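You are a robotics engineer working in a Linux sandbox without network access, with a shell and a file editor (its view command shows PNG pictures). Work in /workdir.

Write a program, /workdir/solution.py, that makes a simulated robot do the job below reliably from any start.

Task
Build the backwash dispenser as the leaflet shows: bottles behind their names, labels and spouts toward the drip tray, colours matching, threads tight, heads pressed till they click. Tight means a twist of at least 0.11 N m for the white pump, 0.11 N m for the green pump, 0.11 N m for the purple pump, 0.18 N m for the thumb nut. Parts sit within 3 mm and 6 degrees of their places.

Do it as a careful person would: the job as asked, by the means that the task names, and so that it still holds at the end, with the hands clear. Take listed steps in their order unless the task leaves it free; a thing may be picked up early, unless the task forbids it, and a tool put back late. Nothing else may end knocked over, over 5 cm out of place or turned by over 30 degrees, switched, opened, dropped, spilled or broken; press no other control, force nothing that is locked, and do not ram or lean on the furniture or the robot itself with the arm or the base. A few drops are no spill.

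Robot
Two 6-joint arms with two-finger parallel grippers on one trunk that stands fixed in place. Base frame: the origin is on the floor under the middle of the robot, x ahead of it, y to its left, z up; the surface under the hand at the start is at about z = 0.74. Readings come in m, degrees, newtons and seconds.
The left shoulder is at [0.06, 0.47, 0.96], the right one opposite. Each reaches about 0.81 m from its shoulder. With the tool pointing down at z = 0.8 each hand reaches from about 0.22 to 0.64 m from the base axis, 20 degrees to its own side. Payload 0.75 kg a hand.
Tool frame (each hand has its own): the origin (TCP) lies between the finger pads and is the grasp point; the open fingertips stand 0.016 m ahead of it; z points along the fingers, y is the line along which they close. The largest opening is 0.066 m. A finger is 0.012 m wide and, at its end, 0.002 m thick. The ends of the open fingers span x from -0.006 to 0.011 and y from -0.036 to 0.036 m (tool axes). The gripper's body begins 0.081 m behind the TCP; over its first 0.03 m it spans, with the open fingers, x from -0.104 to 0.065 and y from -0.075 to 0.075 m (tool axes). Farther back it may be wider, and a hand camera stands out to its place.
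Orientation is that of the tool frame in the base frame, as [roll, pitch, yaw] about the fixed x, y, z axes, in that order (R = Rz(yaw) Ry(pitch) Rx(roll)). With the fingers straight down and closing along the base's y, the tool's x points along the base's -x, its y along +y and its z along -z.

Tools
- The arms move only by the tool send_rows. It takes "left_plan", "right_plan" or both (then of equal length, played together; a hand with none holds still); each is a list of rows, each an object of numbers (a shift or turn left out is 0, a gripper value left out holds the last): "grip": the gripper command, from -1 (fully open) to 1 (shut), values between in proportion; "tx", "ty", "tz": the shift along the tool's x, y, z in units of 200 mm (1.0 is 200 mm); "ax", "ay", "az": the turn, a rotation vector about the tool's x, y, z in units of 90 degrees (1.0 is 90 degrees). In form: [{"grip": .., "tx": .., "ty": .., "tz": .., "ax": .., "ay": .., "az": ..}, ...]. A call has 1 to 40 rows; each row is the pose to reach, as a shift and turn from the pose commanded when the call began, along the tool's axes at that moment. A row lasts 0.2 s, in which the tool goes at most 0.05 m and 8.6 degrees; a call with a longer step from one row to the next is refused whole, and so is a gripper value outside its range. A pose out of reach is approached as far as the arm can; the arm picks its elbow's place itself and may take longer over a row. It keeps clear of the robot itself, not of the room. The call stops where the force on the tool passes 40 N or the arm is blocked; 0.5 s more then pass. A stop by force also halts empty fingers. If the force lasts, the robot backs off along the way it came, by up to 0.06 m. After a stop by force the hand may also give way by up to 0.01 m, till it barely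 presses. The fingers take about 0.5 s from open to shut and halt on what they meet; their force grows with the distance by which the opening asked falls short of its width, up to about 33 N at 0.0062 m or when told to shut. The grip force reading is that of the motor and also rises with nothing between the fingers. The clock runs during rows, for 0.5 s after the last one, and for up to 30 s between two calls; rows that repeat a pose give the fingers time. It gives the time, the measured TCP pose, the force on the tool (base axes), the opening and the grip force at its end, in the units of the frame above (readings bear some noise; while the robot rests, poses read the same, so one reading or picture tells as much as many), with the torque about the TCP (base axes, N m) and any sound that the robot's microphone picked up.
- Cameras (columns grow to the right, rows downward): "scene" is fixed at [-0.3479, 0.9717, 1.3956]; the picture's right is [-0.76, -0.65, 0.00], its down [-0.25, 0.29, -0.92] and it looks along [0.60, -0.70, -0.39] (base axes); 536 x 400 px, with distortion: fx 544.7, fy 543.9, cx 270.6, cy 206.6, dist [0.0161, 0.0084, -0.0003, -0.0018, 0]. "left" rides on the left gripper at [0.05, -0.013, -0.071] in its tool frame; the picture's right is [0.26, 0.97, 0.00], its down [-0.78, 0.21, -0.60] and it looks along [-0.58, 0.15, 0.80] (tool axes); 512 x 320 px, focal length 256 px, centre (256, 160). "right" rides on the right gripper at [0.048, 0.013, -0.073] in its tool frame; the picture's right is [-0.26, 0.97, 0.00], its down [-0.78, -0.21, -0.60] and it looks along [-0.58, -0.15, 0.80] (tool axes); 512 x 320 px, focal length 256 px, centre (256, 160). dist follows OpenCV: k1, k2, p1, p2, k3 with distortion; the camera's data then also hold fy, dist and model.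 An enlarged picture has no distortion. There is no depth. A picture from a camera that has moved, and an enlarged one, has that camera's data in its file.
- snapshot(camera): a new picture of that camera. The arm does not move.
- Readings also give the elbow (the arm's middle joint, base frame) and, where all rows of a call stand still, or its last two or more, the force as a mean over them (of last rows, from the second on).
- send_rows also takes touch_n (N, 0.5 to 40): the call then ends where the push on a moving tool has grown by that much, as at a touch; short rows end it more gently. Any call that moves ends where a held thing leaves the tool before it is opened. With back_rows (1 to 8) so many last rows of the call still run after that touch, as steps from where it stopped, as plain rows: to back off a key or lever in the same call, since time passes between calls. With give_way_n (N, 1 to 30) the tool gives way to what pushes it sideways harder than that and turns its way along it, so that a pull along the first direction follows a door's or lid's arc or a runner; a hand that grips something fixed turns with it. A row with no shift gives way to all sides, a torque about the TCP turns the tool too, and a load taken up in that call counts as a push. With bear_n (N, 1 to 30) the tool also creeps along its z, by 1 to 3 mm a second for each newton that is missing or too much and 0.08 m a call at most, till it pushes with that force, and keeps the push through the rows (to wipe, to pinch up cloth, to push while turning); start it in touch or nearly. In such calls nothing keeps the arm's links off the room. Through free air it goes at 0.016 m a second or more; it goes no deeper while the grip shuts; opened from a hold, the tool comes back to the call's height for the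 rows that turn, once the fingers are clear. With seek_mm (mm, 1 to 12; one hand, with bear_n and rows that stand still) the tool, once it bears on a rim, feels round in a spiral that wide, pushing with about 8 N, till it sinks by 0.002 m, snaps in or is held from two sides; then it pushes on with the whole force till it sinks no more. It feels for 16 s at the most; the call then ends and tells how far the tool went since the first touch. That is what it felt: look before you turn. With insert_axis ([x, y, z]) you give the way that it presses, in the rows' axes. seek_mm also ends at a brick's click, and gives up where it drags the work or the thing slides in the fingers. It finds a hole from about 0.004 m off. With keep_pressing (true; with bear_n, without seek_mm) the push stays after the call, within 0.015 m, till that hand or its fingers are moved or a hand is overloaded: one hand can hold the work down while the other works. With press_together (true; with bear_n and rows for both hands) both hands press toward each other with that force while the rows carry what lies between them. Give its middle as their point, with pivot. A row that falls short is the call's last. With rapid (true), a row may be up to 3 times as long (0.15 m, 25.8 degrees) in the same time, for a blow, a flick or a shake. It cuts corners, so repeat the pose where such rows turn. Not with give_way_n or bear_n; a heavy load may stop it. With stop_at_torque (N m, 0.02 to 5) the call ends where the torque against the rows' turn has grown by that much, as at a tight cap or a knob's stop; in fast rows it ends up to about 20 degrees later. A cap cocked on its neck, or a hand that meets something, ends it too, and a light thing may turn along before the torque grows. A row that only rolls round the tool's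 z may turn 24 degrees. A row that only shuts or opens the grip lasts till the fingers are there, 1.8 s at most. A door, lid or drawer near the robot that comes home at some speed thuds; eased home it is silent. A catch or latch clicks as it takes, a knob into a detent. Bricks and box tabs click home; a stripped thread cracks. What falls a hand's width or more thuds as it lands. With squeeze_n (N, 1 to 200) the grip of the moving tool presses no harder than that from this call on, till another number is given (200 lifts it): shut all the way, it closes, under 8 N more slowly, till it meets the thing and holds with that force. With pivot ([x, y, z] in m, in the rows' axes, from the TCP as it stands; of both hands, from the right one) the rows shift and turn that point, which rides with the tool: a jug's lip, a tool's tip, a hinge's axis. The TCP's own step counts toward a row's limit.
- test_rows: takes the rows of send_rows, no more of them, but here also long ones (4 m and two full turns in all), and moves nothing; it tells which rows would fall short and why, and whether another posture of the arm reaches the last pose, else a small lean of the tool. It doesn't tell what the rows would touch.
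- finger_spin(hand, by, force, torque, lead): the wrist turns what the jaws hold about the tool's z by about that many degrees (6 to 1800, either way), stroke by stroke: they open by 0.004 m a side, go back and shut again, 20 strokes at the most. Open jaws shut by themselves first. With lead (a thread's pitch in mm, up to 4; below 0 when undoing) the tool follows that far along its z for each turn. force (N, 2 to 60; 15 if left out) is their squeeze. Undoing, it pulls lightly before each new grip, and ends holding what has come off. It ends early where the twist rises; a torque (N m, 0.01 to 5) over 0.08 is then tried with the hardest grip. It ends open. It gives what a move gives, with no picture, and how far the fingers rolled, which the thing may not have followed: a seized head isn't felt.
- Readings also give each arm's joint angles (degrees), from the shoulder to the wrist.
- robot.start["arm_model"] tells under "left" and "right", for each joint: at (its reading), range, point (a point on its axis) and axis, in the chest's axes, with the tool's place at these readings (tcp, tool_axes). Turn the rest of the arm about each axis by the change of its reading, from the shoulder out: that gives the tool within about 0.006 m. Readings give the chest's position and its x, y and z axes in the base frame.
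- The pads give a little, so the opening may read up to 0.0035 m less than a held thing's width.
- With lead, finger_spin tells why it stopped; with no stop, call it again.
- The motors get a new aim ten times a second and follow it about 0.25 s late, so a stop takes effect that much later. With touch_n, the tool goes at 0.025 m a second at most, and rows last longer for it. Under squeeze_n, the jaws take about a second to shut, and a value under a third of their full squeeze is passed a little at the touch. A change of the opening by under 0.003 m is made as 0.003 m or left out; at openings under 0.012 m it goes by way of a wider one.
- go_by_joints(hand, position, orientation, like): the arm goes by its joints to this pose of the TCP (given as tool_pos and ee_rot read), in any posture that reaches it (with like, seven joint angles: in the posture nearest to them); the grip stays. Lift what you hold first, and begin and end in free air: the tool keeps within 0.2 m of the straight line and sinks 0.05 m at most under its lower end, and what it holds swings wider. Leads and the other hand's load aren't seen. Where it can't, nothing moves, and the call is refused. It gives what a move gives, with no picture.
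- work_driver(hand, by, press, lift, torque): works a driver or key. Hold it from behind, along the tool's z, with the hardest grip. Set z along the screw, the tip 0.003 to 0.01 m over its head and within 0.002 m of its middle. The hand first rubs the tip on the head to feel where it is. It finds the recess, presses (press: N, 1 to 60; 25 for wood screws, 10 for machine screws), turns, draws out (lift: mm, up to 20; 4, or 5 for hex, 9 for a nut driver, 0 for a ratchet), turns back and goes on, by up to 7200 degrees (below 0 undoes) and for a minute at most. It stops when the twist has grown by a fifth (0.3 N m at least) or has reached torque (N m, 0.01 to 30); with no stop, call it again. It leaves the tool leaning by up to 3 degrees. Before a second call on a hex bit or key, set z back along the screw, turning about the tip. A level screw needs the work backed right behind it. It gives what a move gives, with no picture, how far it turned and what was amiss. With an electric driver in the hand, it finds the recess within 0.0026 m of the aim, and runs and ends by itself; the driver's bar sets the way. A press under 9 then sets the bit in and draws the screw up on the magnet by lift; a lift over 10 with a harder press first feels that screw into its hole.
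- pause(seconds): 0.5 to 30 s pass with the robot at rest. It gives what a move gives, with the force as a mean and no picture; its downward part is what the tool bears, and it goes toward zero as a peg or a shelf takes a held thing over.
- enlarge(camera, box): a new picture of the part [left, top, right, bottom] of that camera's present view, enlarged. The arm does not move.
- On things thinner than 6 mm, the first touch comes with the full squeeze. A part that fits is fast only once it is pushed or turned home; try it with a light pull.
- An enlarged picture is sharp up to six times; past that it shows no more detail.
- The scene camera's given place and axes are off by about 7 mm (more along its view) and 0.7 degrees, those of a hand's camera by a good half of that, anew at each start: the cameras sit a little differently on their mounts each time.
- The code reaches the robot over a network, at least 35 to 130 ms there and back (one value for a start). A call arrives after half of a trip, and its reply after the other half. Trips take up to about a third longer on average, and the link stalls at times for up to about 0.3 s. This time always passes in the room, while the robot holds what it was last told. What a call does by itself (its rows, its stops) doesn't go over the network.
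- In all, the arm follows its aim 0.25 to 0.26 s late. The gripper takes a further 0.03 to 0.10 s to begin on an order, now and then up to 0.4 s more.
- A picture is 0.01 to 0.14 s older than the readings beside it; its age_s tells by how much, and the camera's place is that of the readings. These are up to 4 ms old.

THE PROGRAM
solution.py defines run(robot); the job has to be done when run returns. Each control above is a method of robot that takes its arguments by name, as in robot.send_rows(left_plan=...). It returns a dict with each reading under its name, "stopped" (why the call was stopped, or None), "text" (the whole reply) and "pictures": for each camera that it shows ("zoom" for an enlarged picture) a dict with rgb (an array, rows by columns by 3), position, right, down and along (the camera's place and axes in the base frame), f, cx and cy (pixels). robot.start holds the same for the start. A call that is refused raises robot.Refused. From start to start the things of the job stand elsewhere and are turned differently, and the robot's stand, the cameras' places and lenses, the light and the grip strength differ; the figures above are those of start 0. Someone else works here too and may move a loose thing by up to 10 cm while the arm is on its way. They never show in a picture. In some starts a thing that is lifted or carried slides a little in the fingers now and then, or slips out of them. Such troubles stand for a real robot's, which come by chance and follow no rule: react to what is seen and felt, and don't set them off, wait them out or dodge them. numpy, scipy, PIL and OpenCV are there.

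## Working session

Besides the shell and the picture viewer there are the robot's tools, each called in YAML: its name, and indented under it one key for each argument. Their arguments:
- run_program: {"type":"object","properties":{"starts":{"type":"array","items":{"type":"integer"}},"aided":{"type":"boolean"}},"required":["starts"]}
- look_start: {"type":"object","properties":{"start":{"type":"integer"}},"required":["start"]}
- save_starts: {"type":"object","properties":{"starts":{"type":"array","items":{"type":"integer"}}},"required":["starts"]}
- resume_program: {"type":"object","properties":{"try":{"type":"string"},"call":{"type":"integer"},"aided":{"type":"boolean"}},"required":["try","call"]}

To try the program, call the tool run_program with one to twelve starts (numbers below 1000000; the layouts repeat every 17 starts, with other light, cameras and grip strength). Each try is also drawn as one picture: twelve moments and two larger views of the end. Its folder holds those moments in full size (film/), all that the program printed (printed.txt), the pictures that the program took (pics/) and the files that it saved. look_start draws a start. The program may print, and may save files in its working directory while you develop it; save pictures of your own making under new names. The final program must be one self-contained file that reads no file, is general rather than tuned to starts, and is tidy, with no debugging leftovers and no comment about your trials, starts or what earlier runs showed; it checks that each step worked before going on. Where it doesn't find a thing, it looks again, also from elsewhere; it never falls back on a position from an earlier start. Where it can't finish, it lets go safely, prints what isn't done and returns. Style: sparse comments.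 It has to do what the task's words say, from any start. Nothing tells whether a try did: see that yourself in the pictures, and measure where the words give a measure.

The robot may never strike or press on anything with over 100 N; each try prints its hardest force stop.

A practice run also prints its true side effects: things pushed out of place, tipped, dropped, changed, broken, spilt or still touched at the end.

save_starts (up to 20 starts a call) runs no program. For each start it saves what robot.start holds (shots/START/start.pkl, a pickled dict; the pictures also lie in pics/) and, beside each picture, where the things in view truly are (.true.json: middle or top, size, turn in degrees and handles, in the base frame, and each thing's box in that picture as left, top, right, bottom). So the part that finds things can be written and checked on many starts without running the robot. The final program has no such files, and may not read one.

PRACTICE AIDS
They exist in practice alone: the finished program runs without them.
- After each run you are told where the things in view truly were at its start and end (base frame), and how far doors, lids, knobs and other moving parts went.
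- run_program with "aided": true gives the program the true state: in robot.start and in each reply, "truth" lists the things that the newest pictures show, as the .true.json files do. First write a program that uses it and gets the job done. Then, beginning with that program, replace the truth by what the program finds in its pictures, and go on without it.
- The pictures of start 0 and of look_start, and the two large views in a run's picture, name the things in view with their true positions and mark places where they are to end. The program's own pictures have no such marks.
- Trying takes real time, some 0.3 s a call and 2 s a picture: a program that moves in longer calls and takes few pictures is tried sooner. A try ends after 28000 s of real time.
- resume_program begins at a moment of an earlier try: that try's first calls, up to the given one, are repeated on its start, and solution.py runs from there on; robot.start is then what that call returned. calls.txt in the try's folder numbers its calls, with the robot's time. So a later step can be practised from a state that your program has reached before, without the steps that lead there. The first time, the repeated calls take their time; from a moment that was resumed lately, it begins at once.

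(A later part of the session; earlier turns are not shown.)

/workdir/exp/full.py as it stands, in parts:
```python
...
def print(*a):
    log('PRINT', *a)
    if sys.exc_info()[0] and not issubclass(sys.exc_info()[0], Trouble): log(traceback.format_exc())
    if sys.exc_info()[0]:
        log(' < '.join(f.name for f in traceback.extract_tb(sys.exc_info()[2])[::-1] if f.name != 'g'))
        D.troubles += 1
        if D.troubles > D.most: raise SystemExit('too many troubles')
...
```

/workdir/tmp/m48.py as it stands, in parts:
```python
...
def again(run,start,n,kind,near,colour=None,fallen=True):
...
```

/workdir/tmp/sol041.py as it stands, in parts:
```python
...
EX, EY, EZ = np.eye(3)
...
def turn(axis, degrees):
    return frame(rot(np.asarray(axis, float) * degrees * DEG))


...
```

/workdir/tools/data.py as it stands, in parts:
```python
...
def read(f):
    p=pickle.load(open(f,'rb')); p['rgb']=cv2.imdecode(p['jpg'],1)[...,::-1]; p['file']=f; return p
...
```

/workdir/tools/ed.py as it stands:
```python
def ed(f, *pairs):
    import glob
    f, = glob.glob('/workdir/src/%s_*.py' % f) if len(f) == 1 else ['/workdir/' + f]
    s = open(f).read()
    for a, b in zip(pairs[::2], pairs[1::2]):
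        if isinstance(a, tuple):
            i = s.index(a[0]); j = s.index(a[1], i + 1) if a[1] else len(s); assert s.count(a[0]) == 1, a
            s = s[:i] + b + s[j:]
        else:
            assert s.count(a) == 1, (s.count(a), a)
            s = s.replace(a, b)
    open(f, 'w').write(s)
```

```bash
cd /workdir && cat src/f_plan.py
```

```text
# ---------------------------------------------------------------- planning

PAD = 3.5       # mm from the TCP to the middle of the pads, along the tool's x
LET_GO = 9      # mm by which the fingers open to let go
TRUNK = 0.178, 0.95     # x and z of the robot's own crossbeam
STRIDE = np.array([1.5, 1.5, 2, 4, 4, 6])       # degrees of each joint that move the hand about as far
MAKESHIFT = 2   # the cost of a grasp that only serves to fetch a pump


def pinch(point, R, depth):
    return shift(*np.array(point) * MM) @ R @ shift(-PAD * MM, 0, -depth * MM)


@functools.lru_cache
def grasps(kind):
    """Hand poses in the part's frame, the widths held, the openings to come with, and the costs."""
    out = []

    def around(z, width, depth, most, cost=0, spare=18):
        for azimuth, tilt in itertools.product(range(0, 360, 10), np.arange(-most, most + 1, 7.5)):
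            out.append((pinch((0, 0, z), pointing(azimuth, tilt), depth), width, width + spare, cost))

    def across(z, width, depth, places, skews=(0,), cost=0):
        for y, azimuth, tilt, skew in itertools.product(both(places), (90, -90), range(-55, 56, 5), both(skews)):
            out.append((pinch((0, y, z), turn(EY, skew) @ pointing(azimuth, tilt), depth), width, width + 16,
                        (y / 45) ** 2 + (skew / 7) ** 2 + cost))

    def endwise(y, z, width, depth, cost):
        for place, azimuth, tilt in itertools.product(pm(y), (0, 180), range(-50, 51, 5)):
            out.append((pinch((0, place, z), pointing(azimuth, tilt), depth), width, width + 16, cost))

    def both(values):
        return sorted({*values, *np.negative(values)})

    if kind == 'pump':
        around(11, 33.4, 8, 142.5, spare=14)
        for z, width in ((-13, 15), (-50, 5.4), (-70, 5.4), (-88, 5.4)):
            around(z, width, 12, 142.5, MAKESHIFT + abs(z) / 40, spare=14)
        for azimuth, side in itertools.product(range(0, 360, 5), (90, -90)):
            out.append((pinch((0, 0, 9.7), pointing(azimuth, 90, side), 24.5), 19.4, 32, MAKESHIFT))
    elif kind == 'holder':
        for y, z, side, tilt, roll in itertools.product(pm(90.6), (40, 50, 60), pm(1), range(40, 81, 5), (0, 180)):
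            out.append((pinch((-12 * side, y, z), pointing(0, tilt * side, roll), 5), 7.4, 26, 0))
    elif kind == 'tray':
        across(13, 46, 10, (0, 25, 50, 75))
        across(16, 46, 11, (0, 25), cost=1.5)
        endwise(103.7, 12, 2.5, 11, 4)
    elif kind == 'grid':
        across(23, 14, 8, (35,))
        endwise(35, 23, 24, 8, 1.5)
    elif kind == 'bar':
        across(4, 42, 6, (0, 35, 52), (0, 5, 10))
        across(5.8, 42, 13, (0, 35, 52), cost=1)
    elif kind == 'bottle':
        around(112, 24.6, 4, 75)
        for z, azimuth, tilt in itertools.product((45, 72), range(0, 360, 90), np.arange(-135, 136, 7.5)):
            out.append((pinch((0, 0, z), pointing(azimuth, tilt), 10), 52, WIDEST, 5))
        for azimuth, tilt in itertools.product(range(0, 360, 90), range(90, 271, 5)):      # only to drag it by its foot
            out.append((pinch((0, 0, 12), pointing(azimuth, tilt), 10), 52, WIDEST, np.inf))
    elif kind == 'nut':
        around(12, 27, 9, 60)
        around(9, 27, 11, 150, 6)
    else:
        around(13, 25.6, 8, 60)
        out = [(G, width, gap, 5 * G[0, 1] ** 4) for G, width, gap, _ in out]       # fingers clear of the spout
        around(6, 21.8, 11, 150, 6)
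    return [np.array(column) for column in zip(*out)]


def tilt_of(T):
    return np.arccos(np.clip(T[..., 2, 2], -1, 1)) / DEG


class Space:
    """The things that a hand has to keep clear of."""

    def __init__(self, bodies, bounds, floor=TABLE):
        self.X = np.vstack([apply(b.T, b.shape.points) for b in bodies]).astype(np.float32)
        self.X = self.X[self.X[:, 2] > TABLE + 3 * MM]
        self.bounds, self.floor, self.known = bounds, floor, {}

    def room(self, shape, T, far=0.03):
        """The shape's distance from things, from walls and from the table, in mm."""
        C = apply(T, shape.corners)
        lo, hi = C.min(0), C.max(0)
        X = self.X[self.X[:, 2] > lo[2] - far]
        X = (X[((X > lo - far) & (X < hi + far)).all(1)] - T[:3, 3]) @ T[:3, :3]
        X = X[((X > shape.lo - far) & (X < shape.hi + far)).all(1)]
        walls = lo[1] - self.bounds[0], self.bounds[1] - hi[1], max(lo[::2] - TRUNK)
        return np.minimum([shape.distance(X).min() if len(X) else far, min(walls), lo[2] - self.floor], far) / MM

    def hand_room(self, arm, T, gap):
        key = (arm.side, gap, (T[:3] * 2000).round().astype(int).tobytes())
            self.known[key] = min(self.room(hand_shape(gap, arm.side), T) + (0, 0, 3))

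    def way_out(self, arm, T, gap, length=0.055):
        """The cost of the best straight way between T and free air, and its far end."""
        best = np.inf, None
        here = self.hand_room(arm, T, gap)
        for up in (0.0, 1.0, 5.0) if here > 1 else ():
            way = [shift(*unit(up * EZ - T[:3, 2]) * length * s) @ T for s in (0.15, 0.35, 0.65, 1)]
            cost = strain(arm.joints(way)).max() / 2 + 0.02 * up
            if cost < best[0]:
                room = min(here, *[self.hand_room(arm, W, gap) - 1.5 * i for i, W in enumerate(way)])
                cost += (max(8 - room, 0) / 3.5) ** 2 + max(3.5 - room, 0) ** 2 if room > 1 else np.inf
                if cost < best[0]:
                    best = cost, way[-1]
                if room >= min(here, 8):
                    break
        return best

    def travel_room(self, arm, q, gap):
        T = arm.pose(q)
        room = self.room(hand_shape(gap, arm.side), T)
        return np.minimum(room, self.room(arm.held.shape, T @ arm.load)) if arm.held else room

    def roomiest(self, arm, T, gap, enough, shifts):
        """Of some straight moves from T, the first that has enough room, or else the least cramped."""
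        def ease(d):
            Q = arm.joints([shift(*s * d) @ T for s in (0, 0.15, 0.35, 0.65, 1)])
            room = [min(*self.travel_room(arm, q, gap)[:2], enough) for q in Q[1:]]
            return Q[:, 2].min() > 24 and np.abs(np.diff(Q, axis=0)).max() < 40, round(min(room) + np.mean(room))
        return max(shifts, key=ease)

    def ways(self, arm, goal):
        """Ever more roundabout ways to the goal."""
        def raised(q, height):
            T = arm.pose(q)
            inward = unit((arm.shoulder - T[:3, 3]) * (1, 1, 0))
            Q = arm.joints([shift(*height * EZ + back * inward) @ T for back in (0, 0.03, 0.06, 0.1, 0.15)])
            cost = strain(Q) + 0.3 * np.arange(5) + np.abs(Q - q).max(1) / 60
            return Q[cost.argmin()] if cost.min() < np.inf else q - (0, 110 * height, 0, 0, 0, 0)
        yield [goal]
        heights = np.array([arm.pose(q)[2, 3] for q in (arm.q, goal)])
        for height in (0.04, 0.08, 0.13, 0.2):
            yield [raised((arm.q + goal) / 2, height), goal]
            a, b = map(raised, (arm.q, goal), heights.max() + height - 0.04 - heights)
            yield [a, b, goal]
            yield [a, raised((a + b) / 2, 0.06), b, goal]

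    def maze(self, arm, goal, clear, slack):
        """Grows trees of free steps from both ends till they meet, and cuts the corners of that way."""
        chance, trees = np.random.default_rng(len(self.X)), ([[arm.q]], [[goal]])
        for k in range(1200):
            ours, theirs = trees[k % 2], trees[1 - k % 2]
            aim = chance.dirichlet(np.ones(3)) @ (arm.q, goal, arm.parking) + chance.normal(0, 8 * STRIDE)
            way = min(ours, key=lambda way: norm((way[-1] - aim) / STRIDE)) if k % 4 < 2 else ours[chance.integers(len(ours))]
            q = way[-1] + unit(unit((aim - way[-1]) / STRIDE) + chance.normal(0, 0.4, 6)) * STRIDE * chance.uniform(1, 8)
            q = arm.bearing(q, arm.load_at(q), slack / 2) if slack < 180 else q
            if possible(q) and clear(way[-1], q):
                ours.append(way + [q])
                back = min(theirs, key=lambda way: norm((way[-1] - q) / STRIDE))
                if clear(q, back[-1]):
                    way = ours[-1] + back[::-1] if k % 2 == 0 else back + ours[-1][::-1]
                    for i in range(len(way) - 2, 0, -1):
                        if clear(way[i - 1], way[i + 1]):
                            del way[i]
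                    return way[1:]

    def low_ways(self, arm, goal):
        """Ways that take a load round things and raise it only near the higher end, the lowest first."""
        A, B = arm.load_at(arm.q), arm.load_at(goal)
        aside, low, corners = unit(np.cross(B - A, EZ)), min(A[2], B[2]), []
        for s, d, z in itertools.product((0.15, 0.4, 0.65, 0.85, 1), np.arange(-4, 5) * 0.045, (0, 0.03)):
            C = np.r_[(A + s * (B - A) + d * aside)[:2], low + z]
            corners.append([C] + [np.r_[C[:2], B[2]]] * int(B[2] > C[2] + 0.02))

        def legs(corners):
            X = np.array([A, *corners, B])
            return norm(np.diff(X, axis=0)), (X[1:, 2] + X[:-1, 2]) / 2 - TABLE
        for X in sorted([[]] + corners, key=lambda X: legs(X)[0] @ legs(X)[1] ** 2 * (1 + 0.05 * len(X))):
            shares = np.cumsum(legs(X)[0]) / (legs(X)[0].sum() + 1e-9)
            yield [arm.bearing(arm.q + s * (goal - arm.q), C, 180 if tilt_of(arm.held.T) > 25 else 10)
                   for s, C in zip(shares, X)] + [goal]

    def steadied(self, arm, way, slack):
        """The way, changed so that what the hand holds goes low and straight and tilts by at most some degrees."""
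        X, out = np.array([arm.load_at(q) for q in [arm.q] + way]), [arm.q]
        X[:, 2] = np.minimum(X[:, 2], max(X[0, 2], X[-1, 2], TABLE + 0.25) + 0.01)
        for a, b, A, B in zip([arm.q] + way, way, X, X[1:]):
            shares = np.linspace(0, 1, 4 + int(np.abs(b - a).max() / 25))[1:]
            out += [arm.bearing(a + s * (b - a), A + s * (B - A), slack) for s in shares]
        return out[1:-1] + way[-1:] if possible(np.array(out[1:-1])) and np.abs(np.diff(out, axis=0)).max() < 70 else None

    def route(self, arm, goal, gap, edge):
        """Joint postures that lead to the goal through free air; loads go low, level and well in from the bench's edge."""
        poses = arm.pose(arm.q), arm.pose(goal)
        ends = [(T[:3, 3], self.travel_room(arm, q, gap) - 2) for T, q in zip(poses, (arm.q, goal))]

        def inland(T):
            return edge(apply(T @ arm.load, arm.held.shape.middle)) if arm.held else 1

        def clear(a, b):
            n = int(np.abs((b - a) / STRIDE).max() * max(8 / wanted, 1)) + 1
            for s in sorted(range(1, n + 1), key=lambda i: -(i & -i)):
                q = a + (b - a) * s / n
                T = arm.pose(q)
                need = np.min([room + (wanted - room) * min(norm(T[:3, 3] - p) / 0.1, 1) for p, room in ends], axis=0)
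                if (inland(T) < margin or (self.travel_room(arm, q, gap) < need).any()
                        or arm.held and tilt_of(T @ arm.load) > slacks[-1] + 15):
                    return False
            return True
        slacks, margin = [180], min(0.13, *map(inland, poses)) - 0.02
        if arm.held and max(tilt_of(T @ arm.load) for T in poses) < 25:
            slacks = [10, 30] + [180] * (arm.held.kind != 'bottle')
        stages = [(self.low_ways, 16, margin), (self.ways, 25, margin), (self.ways, 10, margin), (self.ways, 10, -1)]
        for source, wanted, margin in stages[not arm.held:]:
            for plain in source(arm, goal):
                ways = [self.steadied(arm, plain, slack) for slack in slacks] if arm.held else []
                for way in filter(None, ways + [plain] * (180 in slacks and source == self.ways)):
                    if all(clear(a, b) for a, b in zip([arm.q] + way, way)):
                        return way
        for wanted in (15, 8, 3):
            if way := self.maze(arm, goal, clear, slacks[-1]):
                return way
        raise Trouble(f'the {arm.name} arm finds no free way')


class Move:
    def __init__(self, cost, arm, grasp, width, gap, goal):
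        self.cost, self.arm, self.grasp, self.width, self.gap, self.goal = cost, arm, grasp, width, gap, goal
        self.then = None


@functools.lru_cache
def usable_grasps(kind):
    def clear(G, width, gap, _):
        X = apply(inv(G), SHAPES[kind].points)
        return (hand_shape(int(gap), 1).distance(X).min() > 0.8 * MM
                and finger_shape(round(width + 4)).distance(X).min() > 0.5 * MM)
    ok = np.array([clear(*grasp) for grasp in zip(*grasps(kind))])
    return [column[ok] for column in grasps(kind)]


class Planner:
    """Chooses arms and grasps that take a part to one of its goal poses, by way of the table if need be."""

    def __init__(self, arms, part, space):
        self.arms, self.part, self.space = arms, part, space
        self.G, self.width, self.gap, self.cost = usable_grasps(part.kind)
        for arm in arms:
            if arm.held is part:
                self.arms, self.G = [arm], inv(arm.load)[None]
                self.width, self.gap, self.cost = np.array([[arm.width], [arm.width + LET_GO], [0]])

    def reach(self, arm, poses, rise):
        """Cost of each grasp at each pose, and up to some height over it, for the arm alone."""
        if len(poses) > 40:
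            return np.vstack([self.reach(arm, poses[i:i + 40], rise) for i in range(0, len(poses), 40)])
        H = np.array(poses)[:, None] @ self.G
        lean = 180 - tilt_of(H)
        cost = (lean / 50) ** 2 + (H[..., 2, 1] / 0.35) ** 2
        corners = np.array([(-97, 0, -84), (67, 0, -79), (0, 77, -73), (0, -77, -73)]) * MM
        ok = (lean < 95) & (np.abs(H[..., 2, 1]) < 0.65) & ((H[..., 2, :3] @ corners.T).min(-1) + H[..., 2, 3] > TABLE)
        ok &= H[..., 2, 3] + 0.0156 * H[..., 2, 2] - np.abs(H[..., 2, 1]) * self.gap * MM / 2 > TABLE
        if self.part.kind == 'pump' and tilt_of(poses[0]) < 30:
            ok &= (self.cost < MAKESHIFT) & (lean > 25)
        Q = arm.joints([shift(z=s * rise) @ H[ok] for s in (0, 0.5, 1)])
        cost[~ok] = np.inf
        cost[ok] += strain(Q).max(0) + np.where(np.ptp(Q, axis=0).max(1) < 70, 0, np.inf)
        return cost

    def crowding(self, arm, pose, i, leaving=False):
        return self.space.way_out(arm, pose @ self.G[i], int(self.width[i] + LET_GO if leaving else self.gap[i]))[0]

    def table(self, starts, goals, rise):
        """Lower bounds on the cost, by arm, start, goal and grasp."""
        return np.array([self.reach(arm, starts, 0.04)[:, None] + self.reach(arm, goals, rise) + self.cost
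                         for arm in self.arms])

    def easiest(self, poses, rise=0.04, extra=0.0):
        """The least cost of having the hand on the part in one of these poses, and the hand's body there."""
        bound = np.array([self.reach(arm, poses, rise) for arm in self.arms]) + self.cost + np.reshape(extra, (-1, 1))
        best = np.inf, None
        for k in np.argsort(bound, axis=None)[:1500]:
            a, g, i = np.unravel_index(k, bound.shape)
            if bound[a, g, i] >= best[0] - 0.2:
                break
            hand = Node(poses[g] @ self.G[i], None, hand_shape(int(self.gap[i]), self.arms[a].side))
            best = min(best, (bound[a, g, i] + self.crowding(self.arms[a], poses[g], i), hand), key=lambda b: b[0])
        return best

    def direct(self, start, goals, rise, limit=np.inf, extra=0.0):
        bound = self.table([start], goals, rise)[:, 0] + np.reshape(extra, (-1, 1))
        best = None
        for k in np.argsort(bound, axis=None)[:3000]:
            a, g, i = np.unravel_index(k, bound.shape)
            cost = bound[a, g, i]
            if cost >= limit:
                break
            if tilt_of(start) < 25:
                cost += ((np.diff(self.arms[a].joints([start, goals[g]] @ self.G[i]), axis=0)[0, 3:] / (120, 120, 240)) ** 2).sum()
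            if cost < limit:
                cost += self.crowding(self.arms[a], start, i)
            if cost < limit:
                cost += self.crowding(self.arms[a], goals[g], i, True)
            if cost < limit:
                best, limit = Move(cost, self.arms[a], self.G[i], self.width[i], int(self.gap[i]), goals[g]), cost - 0.2
        return best

    def along(self, way):
        """A grasp that serves all along a way."""
        best = None
        for arm in self.arms:
            bound = self.reach(arm, way, 0).max(0)
            bound[np.abs(np.diff(arm.joints(np.array(way)[:, None] @ self.G), axis=0)).max((0, 2)) > 60] = np.inf
            for i in np.argsort(bound):
                if bound[i] >= (best.cost if best else np.inf):
                    break
                cost = bound[i] + max(self.crowding(arm, T, i) for T in way)
                if cost < (best.cost if best else np.inf):
                    best = Move(cost, arm, self.G[i], self.width[i], int(self.gap[i]), way[-1])
        return best

    def relay(self, start, stops, extra, goals, rise, limit=np.inf):
        """The first of two moves, to the best of the stops on the table."""
        drops = [shift(z=5 * MM * (self.part.kind == 'bar')) @ T for T in stops]
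        at_stop = [np.array([self.reach(arm, poses, 0.04) for arm in self.arms]) for poses in (drops, stops)]
        ends = [np.array([self.reach(arm, poses, height).min(0) + self.cost for arm in self.arms])
                for poses, height in (([start], 0.04), (goals, rise))]
        for (a, arm), i in itertools.product(enumerate(self.arms), range(len(self.G))):
            if ends[0][a, i] < np.inf:
                ends[0][a, i] += self.crowding(arm, start, i)
        first, second = [(at + end[:, None]).min((0, 2)) for at, end in zip(at_stop, ends)]
        bound, best = first + second + extra, None
        for tried, k in enumerate(np.argsort(bound)[:150]):
            if bound[k] >= limit or (best and tried > 25):
                break
            there = self.direct(start, [drops[k]], 0.04, limit - extra[k] - second[k])
            on = there and self.direct(stops[k], goals, rise, limit - extra[k] - there.cost)
            if on:
                best, best.then, best.goal = there, on, stops[k]
                best.cost += on.cost + extra[k]
                limit = best.cost - 0.2
        return best
```

```bash
cd /workdir && cat exp/r158.py exp/full.py; ls runs/044_start176/state*; grep -n "def pointing" -A6 src/a_math.py; cat tools/replay.py | head -60; cat tmp/m48.py; python tools/w.py 3 0.8 1 0 runs/044_start176/p00{385,391,395,399,401,405}w.pkl
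```

```text
@guarded
def run(robot):
    w = restore(Job, robot, '/workdir/runs/038_start158/state00378.pkl'); D.n = 391
    w.link.reading.update({k: v for k, v in robot.start.items() if k != 'pictures'})
    for a in w.arms: a.update(); a.rest_here()
    w.parked = [w.arms[1]]
    b, = w.all('bottle', 'purple'); b.T = shift(0.55, 0.015, 0.8); b.fallen = True; w.lose(b)
    w.persist(w.install, b)
import builtins
def print(*a):
    log('PRINT', *a)
    if sys.exc_info()[0] and not issubclass(sys.exc_info()[0], Trouble): log(traceback.format_exc())
    if sys.exc_info()[0]:
        log(' < '.join(f.name for f in traceback.extract_tb(sys.exc_info()[2])[::-1] if f.name != 'g'))
        D.troubles += 1
        if D.troubles > D.most: raise SystemExit('too many troubles')
D.troubles, D.most = 0, 7
_persist = Job.persist
def persist(self, step, *a):
    name = getattr(step, '__name__', '')
    r = _persist(self, step, *a)
    log('STEP', name, a if a and isinstance(a[0], Part) else '', r, a and isinstance(a[0], Part) and truth_of(a[0]), 'clock', self.link.reading['clock'], 'real %.0f' % (time.time() - D.t0)); checkpoint(self)
    return r
Job.persist = persist
@guarded
def run(robot):
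    D.w = Job(robot); D.w.build()
runs/044_start176/state00134.pkl
runs/044_start176/state00176.pkl
runs/044_start176/state00255.pkl
runs/044_start176/state00293.pkl
runs/044_start176/state00336.pkl
runs/044_start176/state00374.pkl
runs/044_start176/state01165.pkl
runs/044_start176/state01168.pkl
"""exec: replays logged sight() calls"""
import sys,re; sys.path.insert(0,'/workdir/tools')
from common import *; load(*'abcdefghijkl'); exec(open('/workdir/tools/data.py').read())
def sights(dirs):
    for d in dirs:
        kind=None
        for l in open(d+'/out.txt'):
            m=re.match(r'\[(\d+)\] (sight|plan ==== (?:white |green |purple )?(\w+))',l)
            if m and m[3]: kind=m[3]
            elif m: yield d,int(m[1]),kind
W0=Job(FakeRobot(0))
def set_arm(w,p):
    a=w.arms[p['arm']=='right']; a.q=p['q']; a.hand.rel=p['H']; a.camera.rel=p['mount']; a.gap=p['gap']; a.fingers.shape=finger_shape(round(float(a.gap)),0.8); a.trust_sight=lambda:None
    def picture(box=None):
        pic=Picture(p,a.camera); h=pic.hues.reshape(-1,3); h=h[h[:,2]>np.percentile(h[:,2],60)]; pic.classify(np.median(h[:,:2],axis=0)); return pic
    a.picture=picture; a.held=None; return a
def set_things(w,p):
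    w.things=[Part(k,T,c) for k,c,T in p['things']]; w.stand,w.leaflet=w.things[:2]; w.parts=[b for b in w.things[2:] if b.kind!='rest']; w.bench=w.stand.T; w.names.parent=w.stand
    nuts=w.all('nut')
    if len(nuts)==2 and nuts[0].p[1]<nuts[1].p[1]: w.parts.remove(nuts[0]); w.parts.append(nuts[0])
    for b in w.parts:
        if b.kind=='bottle' and b.colour: b.shape=SHAPES['labelled']
        if b.kind in RISE and norm(b.p-w.place(b)[:3,3])<.012: b.attach(w.stand)
def stage_sight(d,n,kind):
    w=W0; z=glob.glob(d+'/p%05dz.pkl'%n); k=n-len(z); own,obs=read(d+'/p%05dw.pkl'%k),read(d+'/p%05dw.pkl'%(k-1))
    arm,other=set_arm(w,own),set_arm(w,obs); set_things(w,own); Z=[read(f) for f in z]
    other.enlarge=lambda *a:[Picture(p,other.camera) for p in Z]
    if own['held']:
        part=w.things[own['held']]; w.hold(arm,part)
    else: part=min(w.all(kind),key=lambda b:norm(b.middle-apply(arm.hand.T,(0,0,.06))))
    if part.kind=='nut' and norm((part.p-w.place(part)[:3,3])[:2])>.1: b=w.all('nut')[0]; w.parts.remove(b); w.parts.append(b)
    goal=min(w.goals(part),key=lambda T:norm(rvec(inv(T)@part.T)))
    truth=[t for p in [own,obs]+Z for t in p['truth'] or []]
    return w,arm,part,w.seat(part,goal),truth
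def error(w,part,truth):
    T=[t for t in truth if kind_of(t['name'])==part.kind and part.colour in (None,colour_of(t['name']))]; S=[t for t in truth if 'stand' in t['name']]
    if not T or not S: return None
    t=min(T,key=lambda t:norm(t['centre']-part.middle)); P=frame(w.stand.T,(*S[0]['centre'][:2],TABLE))@inv(w.stand.T)@part.T
    return np.r_[(apply(P,part.shape.middle)-t['centre'])/MM,tilt_of(P)-t['tilt']]
def world_at(run,start,n):
    """the world as at a wide picture"""
    d='/workdir/runs/%03d_start%d/'%(run,start); w=W0; p=read(d+'p%05dw.pkl'%n)
    S=pickle.load(open([f for f in sorted(glob.glob(d+'state*.pkl')) if int(f[-9:-4])<=max(n,int(min(glob.glob(d+"state*.pkl"))[-9:-4]))][-1],'rb'))
    for a,(_,mount,v) in zip(w.arms,S['arms']): a.errors,a.view,a.camera.rel,a.fix=v['errors'],v['view'],mount,np.zeros(6)
    arm=set_arm(w,p); set_things(w,p); vars(w).update(S['world']); o=w.other(arm); o.q=o.parking; o.hand.rel=o.pose(o.q); o.held=None; w.parked=[o]
    if p['held']: w.hold(arm,w.things[p['held']])
    return w,arm
exec(open('/workdir/tools/replay.py').read())
def again(run,start,n,kind,near,colour=None,fallen=True):
    w,arm=world_at(run,start,n); d='/workdir/runs/%03d_start%d/'%(run,start); Z=[]
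    for k in range(1,6):
        if not os.path.exists(d+'p%05dz.pkl'%(n+k)): break
        Z.append(read(d+'p%05dz.pkl'%(n+k)))
    def enl(wide,X,*a):
        P=[Picture(z,arm.camera) for z in Z]; P=[p for p in P if p.inside(p.project(X)).mean()>.7]
        return P[:1]
    arm.enlarge=enl
    old=[b for b in w.things if b.kind==kind and norm(b.middle[:2]-near)<.04]
    for b in old: w.things.remove(b); w.parts.remove(b)
    p=Part(kind,shift(*near,TABLE),colour); p.fallen=fallen; w.parts.append(p); w.rough=set()
    lk=Job.likeness
    def l(wide,part,fit):
        r=lk(w,wide,part,fit); others, X = w.bodies(part), apply(part.T, part.shape.spots); shown = wide.shows(X, others); tints = wide.at(wide.tints, X)
        print('   ',(part.middle*1000).round(),part.T[:3,2].round(2),'score %.2f seen %.1f like %.2f'%(fit.score(part),fit.seen.get(part,0),r),'col %.2f bare %.2f view %.2f sunk %.0f'%((tints & part.tints > 0)[shown].sum() / max(shown.sum(), 1),(tints == BARE)[shown].sum() / max(shown.sum(), 1),wide.shows(apply(part.T, part.shape.edges[::4, :3]), others).mean(),max(overlap(part,b) for b in w.solids(part)))); return r
    w.likeness=l; w.discover(arm,arm.picture()); print(n,p in w.things,(p.middle*1000).round(),p.T[:3,2].round(2),w.rough)
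import os
if __name__=='__main__':
  for n in (270,277,304,307,358,394): again(35,128,n,'bottle',(.5,.273))
  for n in (452,456): again(35,128,n,'bottle',(.39,-.08))
  again(35,128,339,'nut',(.375,-.381),fallen=False)
```

View /workdir/tmp/a.png

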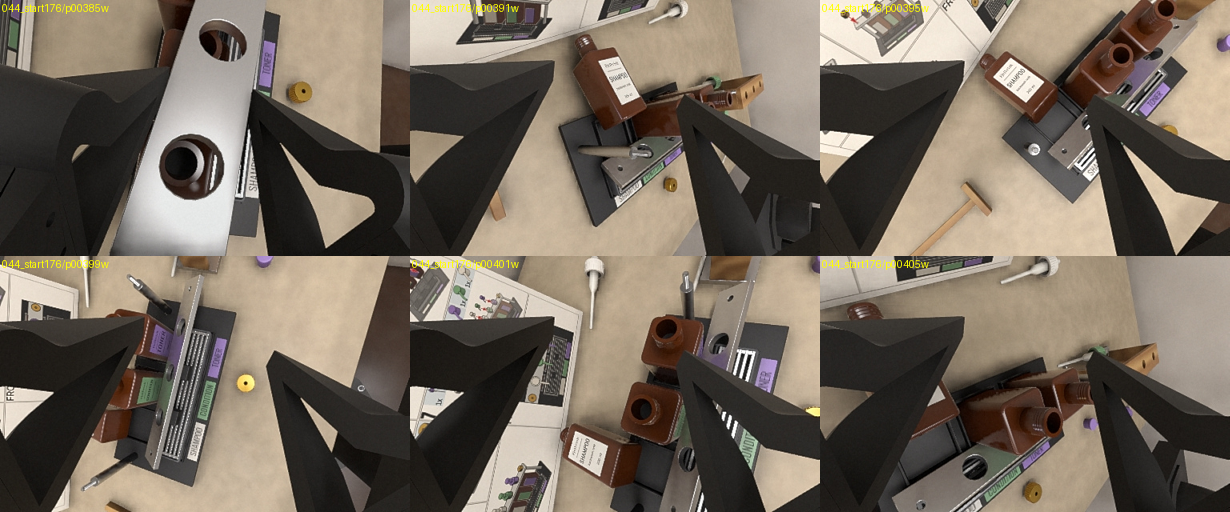

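```bash
cd /workdir && grep -n "def pointing" -A6 src/*.py; grep -n "def search" -A45 src/d_fit.py; grep -n "def classify" -A28 src/d_fit.py; cat exp/dev.py | grep -n "def restore" -A25
```

```text
src/e_arm.py:18:def pointing(azimuth, tilt, roll=0.0):
src/e_arm.py-19-    return turn(EZ, azimuth) @ turn(EY, -tilt) @ DOWN @ turn(EZ, roll)
src/e_arm.py-20-
src/e_arm.py-21-
src/e_arm.py-22-def strain(Q):
src/e_arm.py-23-    """How awkward postures are; infinite where the arm should not go."""
src/e_arm.py-24-    waist, shoulder, elbow, roll, bend, spin = np.moveaxis(Q, -1, 0)
269:def search(pic, body, poses, reach, others=(), grain=2.0, keep=4, on_table=True):
270-    """Slides the body's outline, in each pose, over the picture; gives the best poses with their scores."""
271-    home, found, middle = body.rel, [], apply(poses[0], body.shape.middle)
272-    level = level_for(pic, middle, grain)
273-    R = int(reach * MM * pic.f / max(pic.local(middle)[2], 0.03) / level) + 1
274-    maps, painted = edge_maps(pic, level), pic.tints is not None and len(body.tints)
275-    if painted:
276-        tints, layer = np.unique(body.tints, return_inverse=True)
277-        maps = np.r_[maps, [cv2.resize(np.float32(pic.tints & t > 0), maps.shape[:0:-1], interpolation=cv2.INTER_AREA)
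278-                            for t in tints]]
279-    maps = np.pad(maps, ((0, 0), (2 * R + 2,) * 2, (2 * R + 2,) * 2), constant_values=0.25)
280-    for T in poses:
281-        body.T = T
282-        local, n, pol, weight, _ = outline(pic, body, others, 4.0 * level, -R * level)
283-        if len(local) < 6:
284-            continue
285-        k, weight = layers(n, pol), balanced(weight, n)
286-        if painted:
287-            on = pic.inside(pic.project(apply(T, body.shape.spots)), -R * level)
288-            local, k = np.r_[local, body.shape.spots[on]], np.r_[k, 24 + layer[on]]
289-            weight = np.r_[weight, np.full(on.sum(), 0.4 * weight.sum() / len(on))]
290-        u = np.round((pic.project(apply(T, local)) + 0.5) / level - 0.5).astype(int) + R + 2
291-        total = np.zeros((2 * R + 1,) * 2, np.float32)
292-        for (x, y), j, w in zip(u, k, weight):
293-            total += np.float32(w) * maps[j, y:y + 2 * R + 1, x:x + 2 * R + 1]
294-        total /= weight.sum() + 1.0
295-        tops = np.argwhere(total >= ndimage.maximum_filter(total, 5))
296-        for y, x in tops[np.argsort(-total[tuple(tops.T)])[:keep]]:
297-            to = pic.project(body.middle) + (np.array([x, y]) - R) * level
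298-            if on_table:
299-                to = pic.lift(to, body.middle[2])
300-            else:
301-                to = pic.camera.p + pic.rays(to) * pic.local(body.middle)[2]
302-            found.append((total[y, x], shift(*to - body.middle) @ T))
303-    body.rel = home
304-    return distinct(found, body.shape, 3 * grain, keep)
22:    def classify(self, cast):
23-        """Sorts the pixels by how their colour differs from that of the table."""
24-        table = np.r_[cast, np.percentile(self.hues[..., 2], 85)]
25-        bare = (norm(self.hues[..., :2] - cast) < 0.03) & (self.hues[..., 2] > table[2] - 0.6)
26-        if bare.sum() > 4000:
27-            table = np.median(self.hues[bare], axis=0)
28-        self.shades = self.hues - table
29-        r, b, light = np.moveaxis(self.shades, 2, 0)
30-        grey = (b - r > 0.09) & (b < 0.3) & (r > -0.17) & (b > 0.03)
31-        self.tints = (WHITE * (grey & (light > -0.3)) | DARK * (grey & (light < -0.15)) | GREEN * ((r < -0.15) & (b < 0.04))
32-                      | PURPLE * ((b > 0.27) & (r > -0.02)) | BRASS * ((b < -0.35) & (r < 0.27) & (light > -0.9))
33-                      | WOOD * ((abs(b + 0.26) < 0.15) & (abs(r - 0.15) < 0.08) & (light > -0.8))
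34-                      | AMBER * ((r > np.where(light < -0.6, 0.08, 0.22)) & (b < 0.08) & (b > -1.2 * r - 0.03))
35-                      | BARE * ((np.hypot(r, b) < 0.045) & (light > -0.7))).astype(np.uint8)
36-
37-    def at(self, image, X):
38-        u = np.clip(np.round(self.project(X)), 0, self.size - 1).astype(int)
39-        return image[u[..., 1], u[..., 0]]
40-
41-    def shows(self, X, others):
42-        return self.inside(self.project(X), 4) & ~hidden(self.camera.p, X, others)
43-
44-    def local(self, X):
45-        return apply(inv(self.camera.T), X)
46-
47-    def project(self, X):
48-        c = self.local(X)
49-        return c[..., :2] / np.maximum(c[..., 2:], 1e-3) * self.f + self.centre
50-
72:def restore(cls, robot, file=None):
73-    fresh = file is None
74-    if fresh: file = '/workdir/states/%s.pkl' % os.getcwd().split('start')[-1]
75-    S = pickle.load(open(file, 'rb'))
76-    class R:
77-        start = dict(S['reading'], pictures=pickle.load(open('/workdir/shots/0/start.pkl', 'rb'))['pictures'])
78-        def __getattr__(self, k): return getattr(robot, k)
79-    w = D.w = cls(robot if fresh else R()); nodes = [Part(k[0], np.eye(4)) for k in S['nodes']]
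80-    def deref(r): return None if r is None else nodes[r] if isinstance(r, int) else w.arms[r == 'right'].pinch
81-    for b, (kind, lab, parent, v) in zip(nodes, S['nodes']):
82-        vars(b).update(v); b.parent = deref(parent)
83-        if lab: b.shape = SHAPES['labelled']
84-    w.things, w.parts = nodes[:S['things']], [nodes[i] for i in S['parts']]; w.stand, w.leaflet = nodes[:2]; w.names.parent = w.stand
85-    vars(w).update(S['world']); w.parked = [a for a in w.arms if a.name in S['parked']]; D.truth, D.n = S['truth'], S['n']
86-    vars(w).update(S.get('extra', {}))
87-    for a, T in zip(w.arms, S.get('pinch', [])): a.pinch.rel = T
88-    for a, (held, mount, v) in zip(w.arms, S['arms']):
89-        if fresh: v = {k: v[k] for k in ('errors', 'casts', 'view', 'bias')}; w.parked = []; D.n = 0
90-        vars(a).update(v); a.camera.rel = mount; a.held = deref(held); a.update()
91-    for a in w.arms if fresh else (): w.travel(a, a.parking); a.reset(a.q); w.parked = list(w.arms)
92-    return w
```

```bash
cd /workdir && cp -r src tmp/src56 && cat > tmp/ed57.py <<'E'
from ed import ed
ed('h', """ head=[turn(EY, -19), turn(EX, 180)] + [turn(EX, 83 * k) @ turn(EZ, 13 * k) for k in (-1, 1)])
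""", """ head=[turn(EY, -19), turn(EX, 180)] + [turn(EX, 83 * k) @ turn(EZ, 13 * k) for k in (-1, 1)],
                 bar=[turn(EY, tilt) for tilt in (25, 50, 80)])
""", """        return (tints & part.tints > 0)[shown].sum() / max(shown.sum(), 1)
""", """        mirrors = part.kind == 'bar' and part.fallen
        return max((tints & part.tints > 0)[shown].sum() / max(shown.sum(), 1), 0.4 * mirrors)
""")
E
PYTHONPATH=tools python tmp/ed57.py; cat > tmp/m60.py <<'E'
__name__='x'; exec(open('/workdir/tmp/m48.py').read()); import time
for n in (391,395,399,401,405,408,412,415,419):
    t=time.time(); again(44,176,n,'bar',(.52,-.03)); print('t',time.time()-t)
E
OMP_NUM_THREADS=1 python tmp/m60.py 2>&1 | cut -c1-150
```

```text
    [684.  58. 761.] [-0.99 -0.1   0.1 ] score 0.45 seen 58.0 like 0.00 col 0.43 bare 0.43 view 0.42 sunk -10
    [676.  80. 772.] [-0.99 -0.11  0.13] score 0.39 seen 84.9 like 0.00 col 0.45 bare 0.27 view 0.64 sunk -10
    [677.  64. 760.] [-0.98 -0.1   0.14] score 0.37 seen 77.1 like 0.00 col 0.22 bare 0.78 view 0.57 sunk -10
    [681.  62. 762.] [-0.98 -0.1   0.15] score 0.33 seen 64.5 like 0.00 col 0.38 bare 0.50 view 0.48 sunk -10
    [ 308. -165.  753.] [-0.   -0.42  0.91] score 0.00 seen 0.0 like 0.00 col 0.00 bare 0.00 view 0.00 sunk 3
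    [ 313. -167.  753.] [-0.01 -0.42  0.91] score 0.00 seen 0.0 like 0.00 col 0.00 bare 0.00 view 0.00 sunk 4
    [ 315. -168.  753.] [-0.   -0.42  0.91] score 0.00 seen 0.0 like 0.00 col 0.00 bare 0.00 view 0.00 sunk 4
    [ 318. -165.  753.] [ 0.   -0.42  0.91] score 0.00 seen 0.0 like 0.00 col 0.00 bare 0.00 view 0.00 sunk 3
    [ 543. -305.  780.] [-0.99  0.11  0.02] score 0.64 seen 55.5 like 0.00 col 0.00 bare 0.27 view 0.83 sunk 5
    [ 542. -310.  778.] [-0.99  0.11  0.01] score 0.65 seen 49.5 like 0.00 col 0.00 bare 0.20 view 0.75 sunk 9
    [ 542. -309.  778.] [-0.98  0.1   0.15] score 0.49 seen 42.0 like 0.00 col 0.00 bare 0.23 view 0.73 sunk 8
    [ 543. -309.  778.] [-0.98  0.13  0.14] score 0.50 seen 41.0 like 0.00 col 0.00 bare 0.50 view 0.73 sunk 7
391 False [520. -30. 744.] [0. 0. 1.] set()
t 12.58657193183899
    [690.  95. 772.] [ 0.56 -0.8   0.21] score 0.64 seen 24.2 like 0.00 col 1.00 bare 0.00 view 0.40 sunk -10
    [688. 102. 790.] [ 0.57 -0.81  0.13] score 0.62 seen 22.5 like 0.00 col 1.00 bare 0.00 view 0.38 sunk -10
    [691.  92. 761.] [ 0.56 -0.8   0.2 ] score 0.58 seen 23.9 like 0.00 col 0.88 bare 0.00 view 0.40 sunk -10
    [688. 107. 761.] [ 0.57 -0.81  0.14] score 0.61 seen 23.0 like 0.00 col 0.86 bare 0.00 view 0.39 sunk -8
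    [586. -92. 758.] [-0.07 -0.07  0.99] score 0.41 seen 95.0 like 0.00 col 0.20 bare 0.50 view 0.69 sunk -0
    [579. -94. 752.] [ 0.51 -0.08  0.86] score 0.35 seen 99.0 like 0.00 col 0.36 bare 0.45 view 0.77 sunk 3
    [585. -94. 752.] [ 0.47 -0.04  0.88] score 0.37 seen 97.5 like 0.00 col 0.40 bare 0.40 view 0.77 sunk -1
    [587. -94. 752.] [ 0.37 -0.04  0.93] score 0.32 seen 95.5 like 0.00 col 0.40 bare 0.40 view 0.76 sunk -0
395 False [520. -30. 744.] [0. 0. 1.] set()
t 11.939042091369629
    [450. -88. 758.] [0.95 0.24 0.22] score 0.72 seen 51.8 like 0.00 col 0.67 bare 0.00 view 0.60 sunk 5
    [472. -76. 759.] [0.85 0.06 0.52] score 0.70 seen 42.2 like 0.00 col 0.86 bare 0.00 view 0.39 sunk 7
    [472. -85. 756.] [0.84 0.06 0.53] score 0.74 seen 45.0 like 0.00 col 0.60 bare 0.20 view 0.39 sunk 7
    [453. -87. 756.] [0.95 0.22 0.2 ] score 0.73 seen 50.8 like 0.00 col 0.67 bare 0.00 view 0.57 sunk 7
399 False [520. -30. 744.] [0. 0. 1.] set()
t 5.277351379394531
    [669.   4. 769.] [0.78 0.18 0.6 ] score 0.84 seen 111.2 like 1.14 col 1.00 bare 0.00 view 0.86 sunk -10
    [670.   3. 769.] [0.78 0.18 0.6 ] score 0.85 seen 109.2 like 1.15 col 1.00 bare 0.00 view 0.87 sunk -10
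    [680.  -3. 757.] [0.79 0.18 0.59] score 0.80 seen 77.2 like 1.01 col 1.00 bare 0.00 view 0.56 sunk -10
    [668.  11. 768.] [0.78 0.18 0.59] score 0.86 seen 107.8 like 1.15 col 1.00 bare 0.00 view 0.81 sunk -10
401 True [668.  11. 768.] [0.78 0.18 0.59] set()
t 6.033349275588989
    [514. -17. 873.] [-0.75  0.2   0.62] score 0.43 seen 62.9 like 0.00 col 0.43 bare 0.29 view 0.52 sunk 10
    [517. -15. 873.] [-0.72  0.22  0.66] score 0.47 seen 62.8 like 0.00 col 0.20 bare 0.40 view 0.50 sunk 6
    [510. -11. 870.] [-0.73  0.22  0.65] score 0.41 seen 64.7 like 0.00 col 0.20 bare 0.60 view 0.54 sunk 7
    [518.  -8. 873.] [-0.72  0.21  0.66] score 0.46 seen 66.6 like 0.00 col 0.00 bare 0.67 view 0.51 sunk 8
    [ 550. -109.  776.] [-0.79  0.15  0.6 ] score 0.62 seen 47.8 like 0.00 col 0.00 bare 0.29 view 0.43 sunk 12
    [ 547. -124.  777.] [-0.76  0.2   0.62] score 0.47 seen 43.5 like 0.00 col 0.00 bare 0.33 view 0.38 sunk 13
    [ 546. -126.  778.] [-0.74  0.22  0.63] score 0.46 seen 43.5 like 0.00 col 0.00 bare 0.40 view 0.34 sunk 13
    [ 547. -124.  780.] [-0.74  0.21  0.64] score 0.49 seen 47.4 like 0.00 col 0.00 bare 0.33 view 0.40 sunk 14
    [473.  29. 776.] [0.01 0.02 1.  ] score 0.51 seen 17.8 like 0.00 col 1.00 bare 0.00 view 0.15 sunk 4
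    [473.  36. 775.] [-0.02 -0.02  1.  ] score 0.67 seen 19.1 like 0.00 col 1.00 bare 0.00 view 0.10 sunk 6
    [474.  38. 774.] [ 0.02 -0.05  1.  ] score 0.69 seen 15.9 like 0.00 col 1.00 bare 0.00 view 0.09 sunk 7
    [473.  32. 773.] [-0.03  0.05  1.  ] score 0.58 seen 19.6 like 0.00 col 0.50 bare 0.00 view 0.16 sunk 4
405 False [520. -30. 744.] [0. 0. 1.] set()
t 12.739763975143433
    [ 215. -246.  762.] [-0.99 -0.04  0.11] score 0.36 seen 74.4 like 0.00 col 0.44 bare 0.00 view 1.00 sunk -10
    [ 215. -242.  762.] [-0.99 -0.05  0.13] score 0.36 seen 74.0 like 0.00 col 0.44 bare 0.00 view 1.00 sunk -10
    [ 217. -249.  763.] [-0.99 -0.07  0.14] score 0.36 seen 74.1 like 0.00 col 0.38 bare 0.00 view 1.00 sunk -10
    [ 215. -234.  762.] [-0.98 -0.04  0.2 ] score 0.37 seen 74.4 like 0.00 col 0.50 bare 0.00 view 1.00 sunk -10
    [ 590. -743.  782.] [-0.98 -0.12  0.17] score 0.08 seen 5.5 like 0.00 col 1.00 bare 0.00 view 0.78 sunk -10
    [ 593. -734.  781.] [-0.98 -0.09  0.17] score 0.08 seen 4.8 like 0.00 col 1.00 bare 0.00 view 0.91 sunk -10
    [ 589. -743.  782.] [-0.98 -0.06  0.17] score 0.07 seen 14.0 like 0.00 col 1.00 bare 0.00 view 0.75 sunk -10
    [ 590. -743.  780.] [-0.99 -0.01  0.17] score 0.19 seen 19.5 like 0.00 col 1.00 bare 0.00 view 0.80 sunk -10
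408 False [520. -30. 744.] [0. 0. 1.] set()
t 4.718833684921265
    [479. -45. 757.] [ 0.74 -0.02  0.67] score 0.62 seen 39.5 like 0.00 col 0.67 bare 0.00 view 0.35 sunk 7
    [478. -42. 758.] [0.76 0.03 0.66] score 0.70 seen 41.5 like 0.00 col 0.50 bare 0.17 view 0.41 sunk 4
    [478. -41. 756.] [0.75 0.04 0.66] score 0.66 seen 32.0 like 0.00 col 0.50 bare 0.17 view 0.32 sunk 5
    [479. -49. 755.] [0.75 0.04 0.66] score 0.61 seen 32.0 like 0.00 col 0.60 bare 0.20 view 0.30 sunk 7
    [448. -86. 773.] [0.95 0.21 0.22] score 0.70 seen 60.2 like 0.00 col 0.42 bare 0.08 view 0.59 sunk 4
    [444. -91. 791.] [0.96 0.23 0.16] score 0.65 seen 52.5 like 0.00 col 0.46 bare 0.00 view 0.78 sunk 1
    [448. -85. 772.] [0.96 0.26 0.14] score 0.68 seen 44.5 like 0.00 col 0.46 bare 0.15 view 0.57 sunk 5
    [449. -85. 772.] [0.95 0.27 0.14] score 0.69 seen 44.6 like 0.00 col 0.62 bare 0.15 view 0.59 sunk 4
412 False [520. -30. 744.] [0. 0. 1.] set()
t 9.587158679962158
    [246. 168. 752.] [-0.49 -0.02  0.87] score 0.78 seen 70.8 like 0.00 col 0.00 bare 1.00 view 0.73 sunk -10
    [245. 164. 752.] [-0.49 -0.02  0.87] score 0.78 seen 72.8 like 0.00 col 0.00 bare 1.00 view 0.73 sunk -10
    [244. 169. 752.] [-0.49 -0.02  0.87] score 0.77 seen 68.8 like 0.00 col 0.00 bare 0.90 view 0.71 sunk -10
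    [246. 163. 752.] [-0.49 -0.02  0.87] score 0.78 seen 71.8 like 0.00 col 0.00 bare 1.00 view 0.74 sunk -10
    [ 616. -650.  743.] [-0.   -0.02  1.  ] score 0.19 seen 42.5 like 0.00 col 0.50 bare 0.38 view 1.00 sunk -10
    [ 618. -652.  743.] [ 0.02 -0.01  1.  ] score 0.20 seen 43.5 like 0.00 col 0.50 bare 0.38 view 0.98 sunk -10
    [ 616. -657.  743.] [ 0.04 -0.01  1.  ] score 0.25 seen 42.5 like 0.00 col 0.50 bare 0.38 view 0.98 sunk -10
    [ 614. -654.  743.] [-0.01 -0.02  1.  ] score 0.19 seen 41.0 like 0.00 col 0.50 bare 0.38 view 1.00 sunk -10
415 False [520. -30. 744.] [0. 0. 1.] set()
t 5.525689363479614
    [688. 130. 788.] [-0.73 -0.19  0.66] score 0.58 seen 33.0 like 0.00 col 1.00 bare 0.00 view 0.23 sunk -10
    [682. 128. 788.] [-0.79 -0.18  0.58] score 0.71 seen 81.5 like 0.00 col 0.67 bare 0.00 view 0.51 sunk -10
    [686. 128. 788.] [-0.73 -0.17  0.67] score 0.58 seen 55.2 like 0.00 col 0.80 bare 0.00 view 0.32 sunk -10
    [682. 130. 790.] [-0.82 -0.17  0.55] score 0.69 seen 89.0 like 0.00 col 0.67 bare 0.00 view 0.60 sunk -10
    [704.  11. 770.] [-0.77 -0.02  0.64] score 0.37 seen 34.5 like 0.00 col 0.25 bare 0.25 view 0.20 sunk -10
    [703.   8. 767.] [-0.79 -0.01  0.62] score 0.32 seen 34.5 like 0.00 col 0.25 bare 0.25 view 0.20 sunk -10
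    [702.  16. 770.] [-0.79 -0.01  0.61] score 0.36 seen 34.5 like 0.00 col 0.25 bare 0.25 view 0.21 sunk -10
    [705.  12. 771.] [-0.78 -0.02  0.62] score 0.35 seen 34.0 like 0.00 col 0.25 bare 0.50 view 0.20 sunk -10
419 False [520. -30. 744.] [0. 0. 1.] set()
t 9.104801893234253
```

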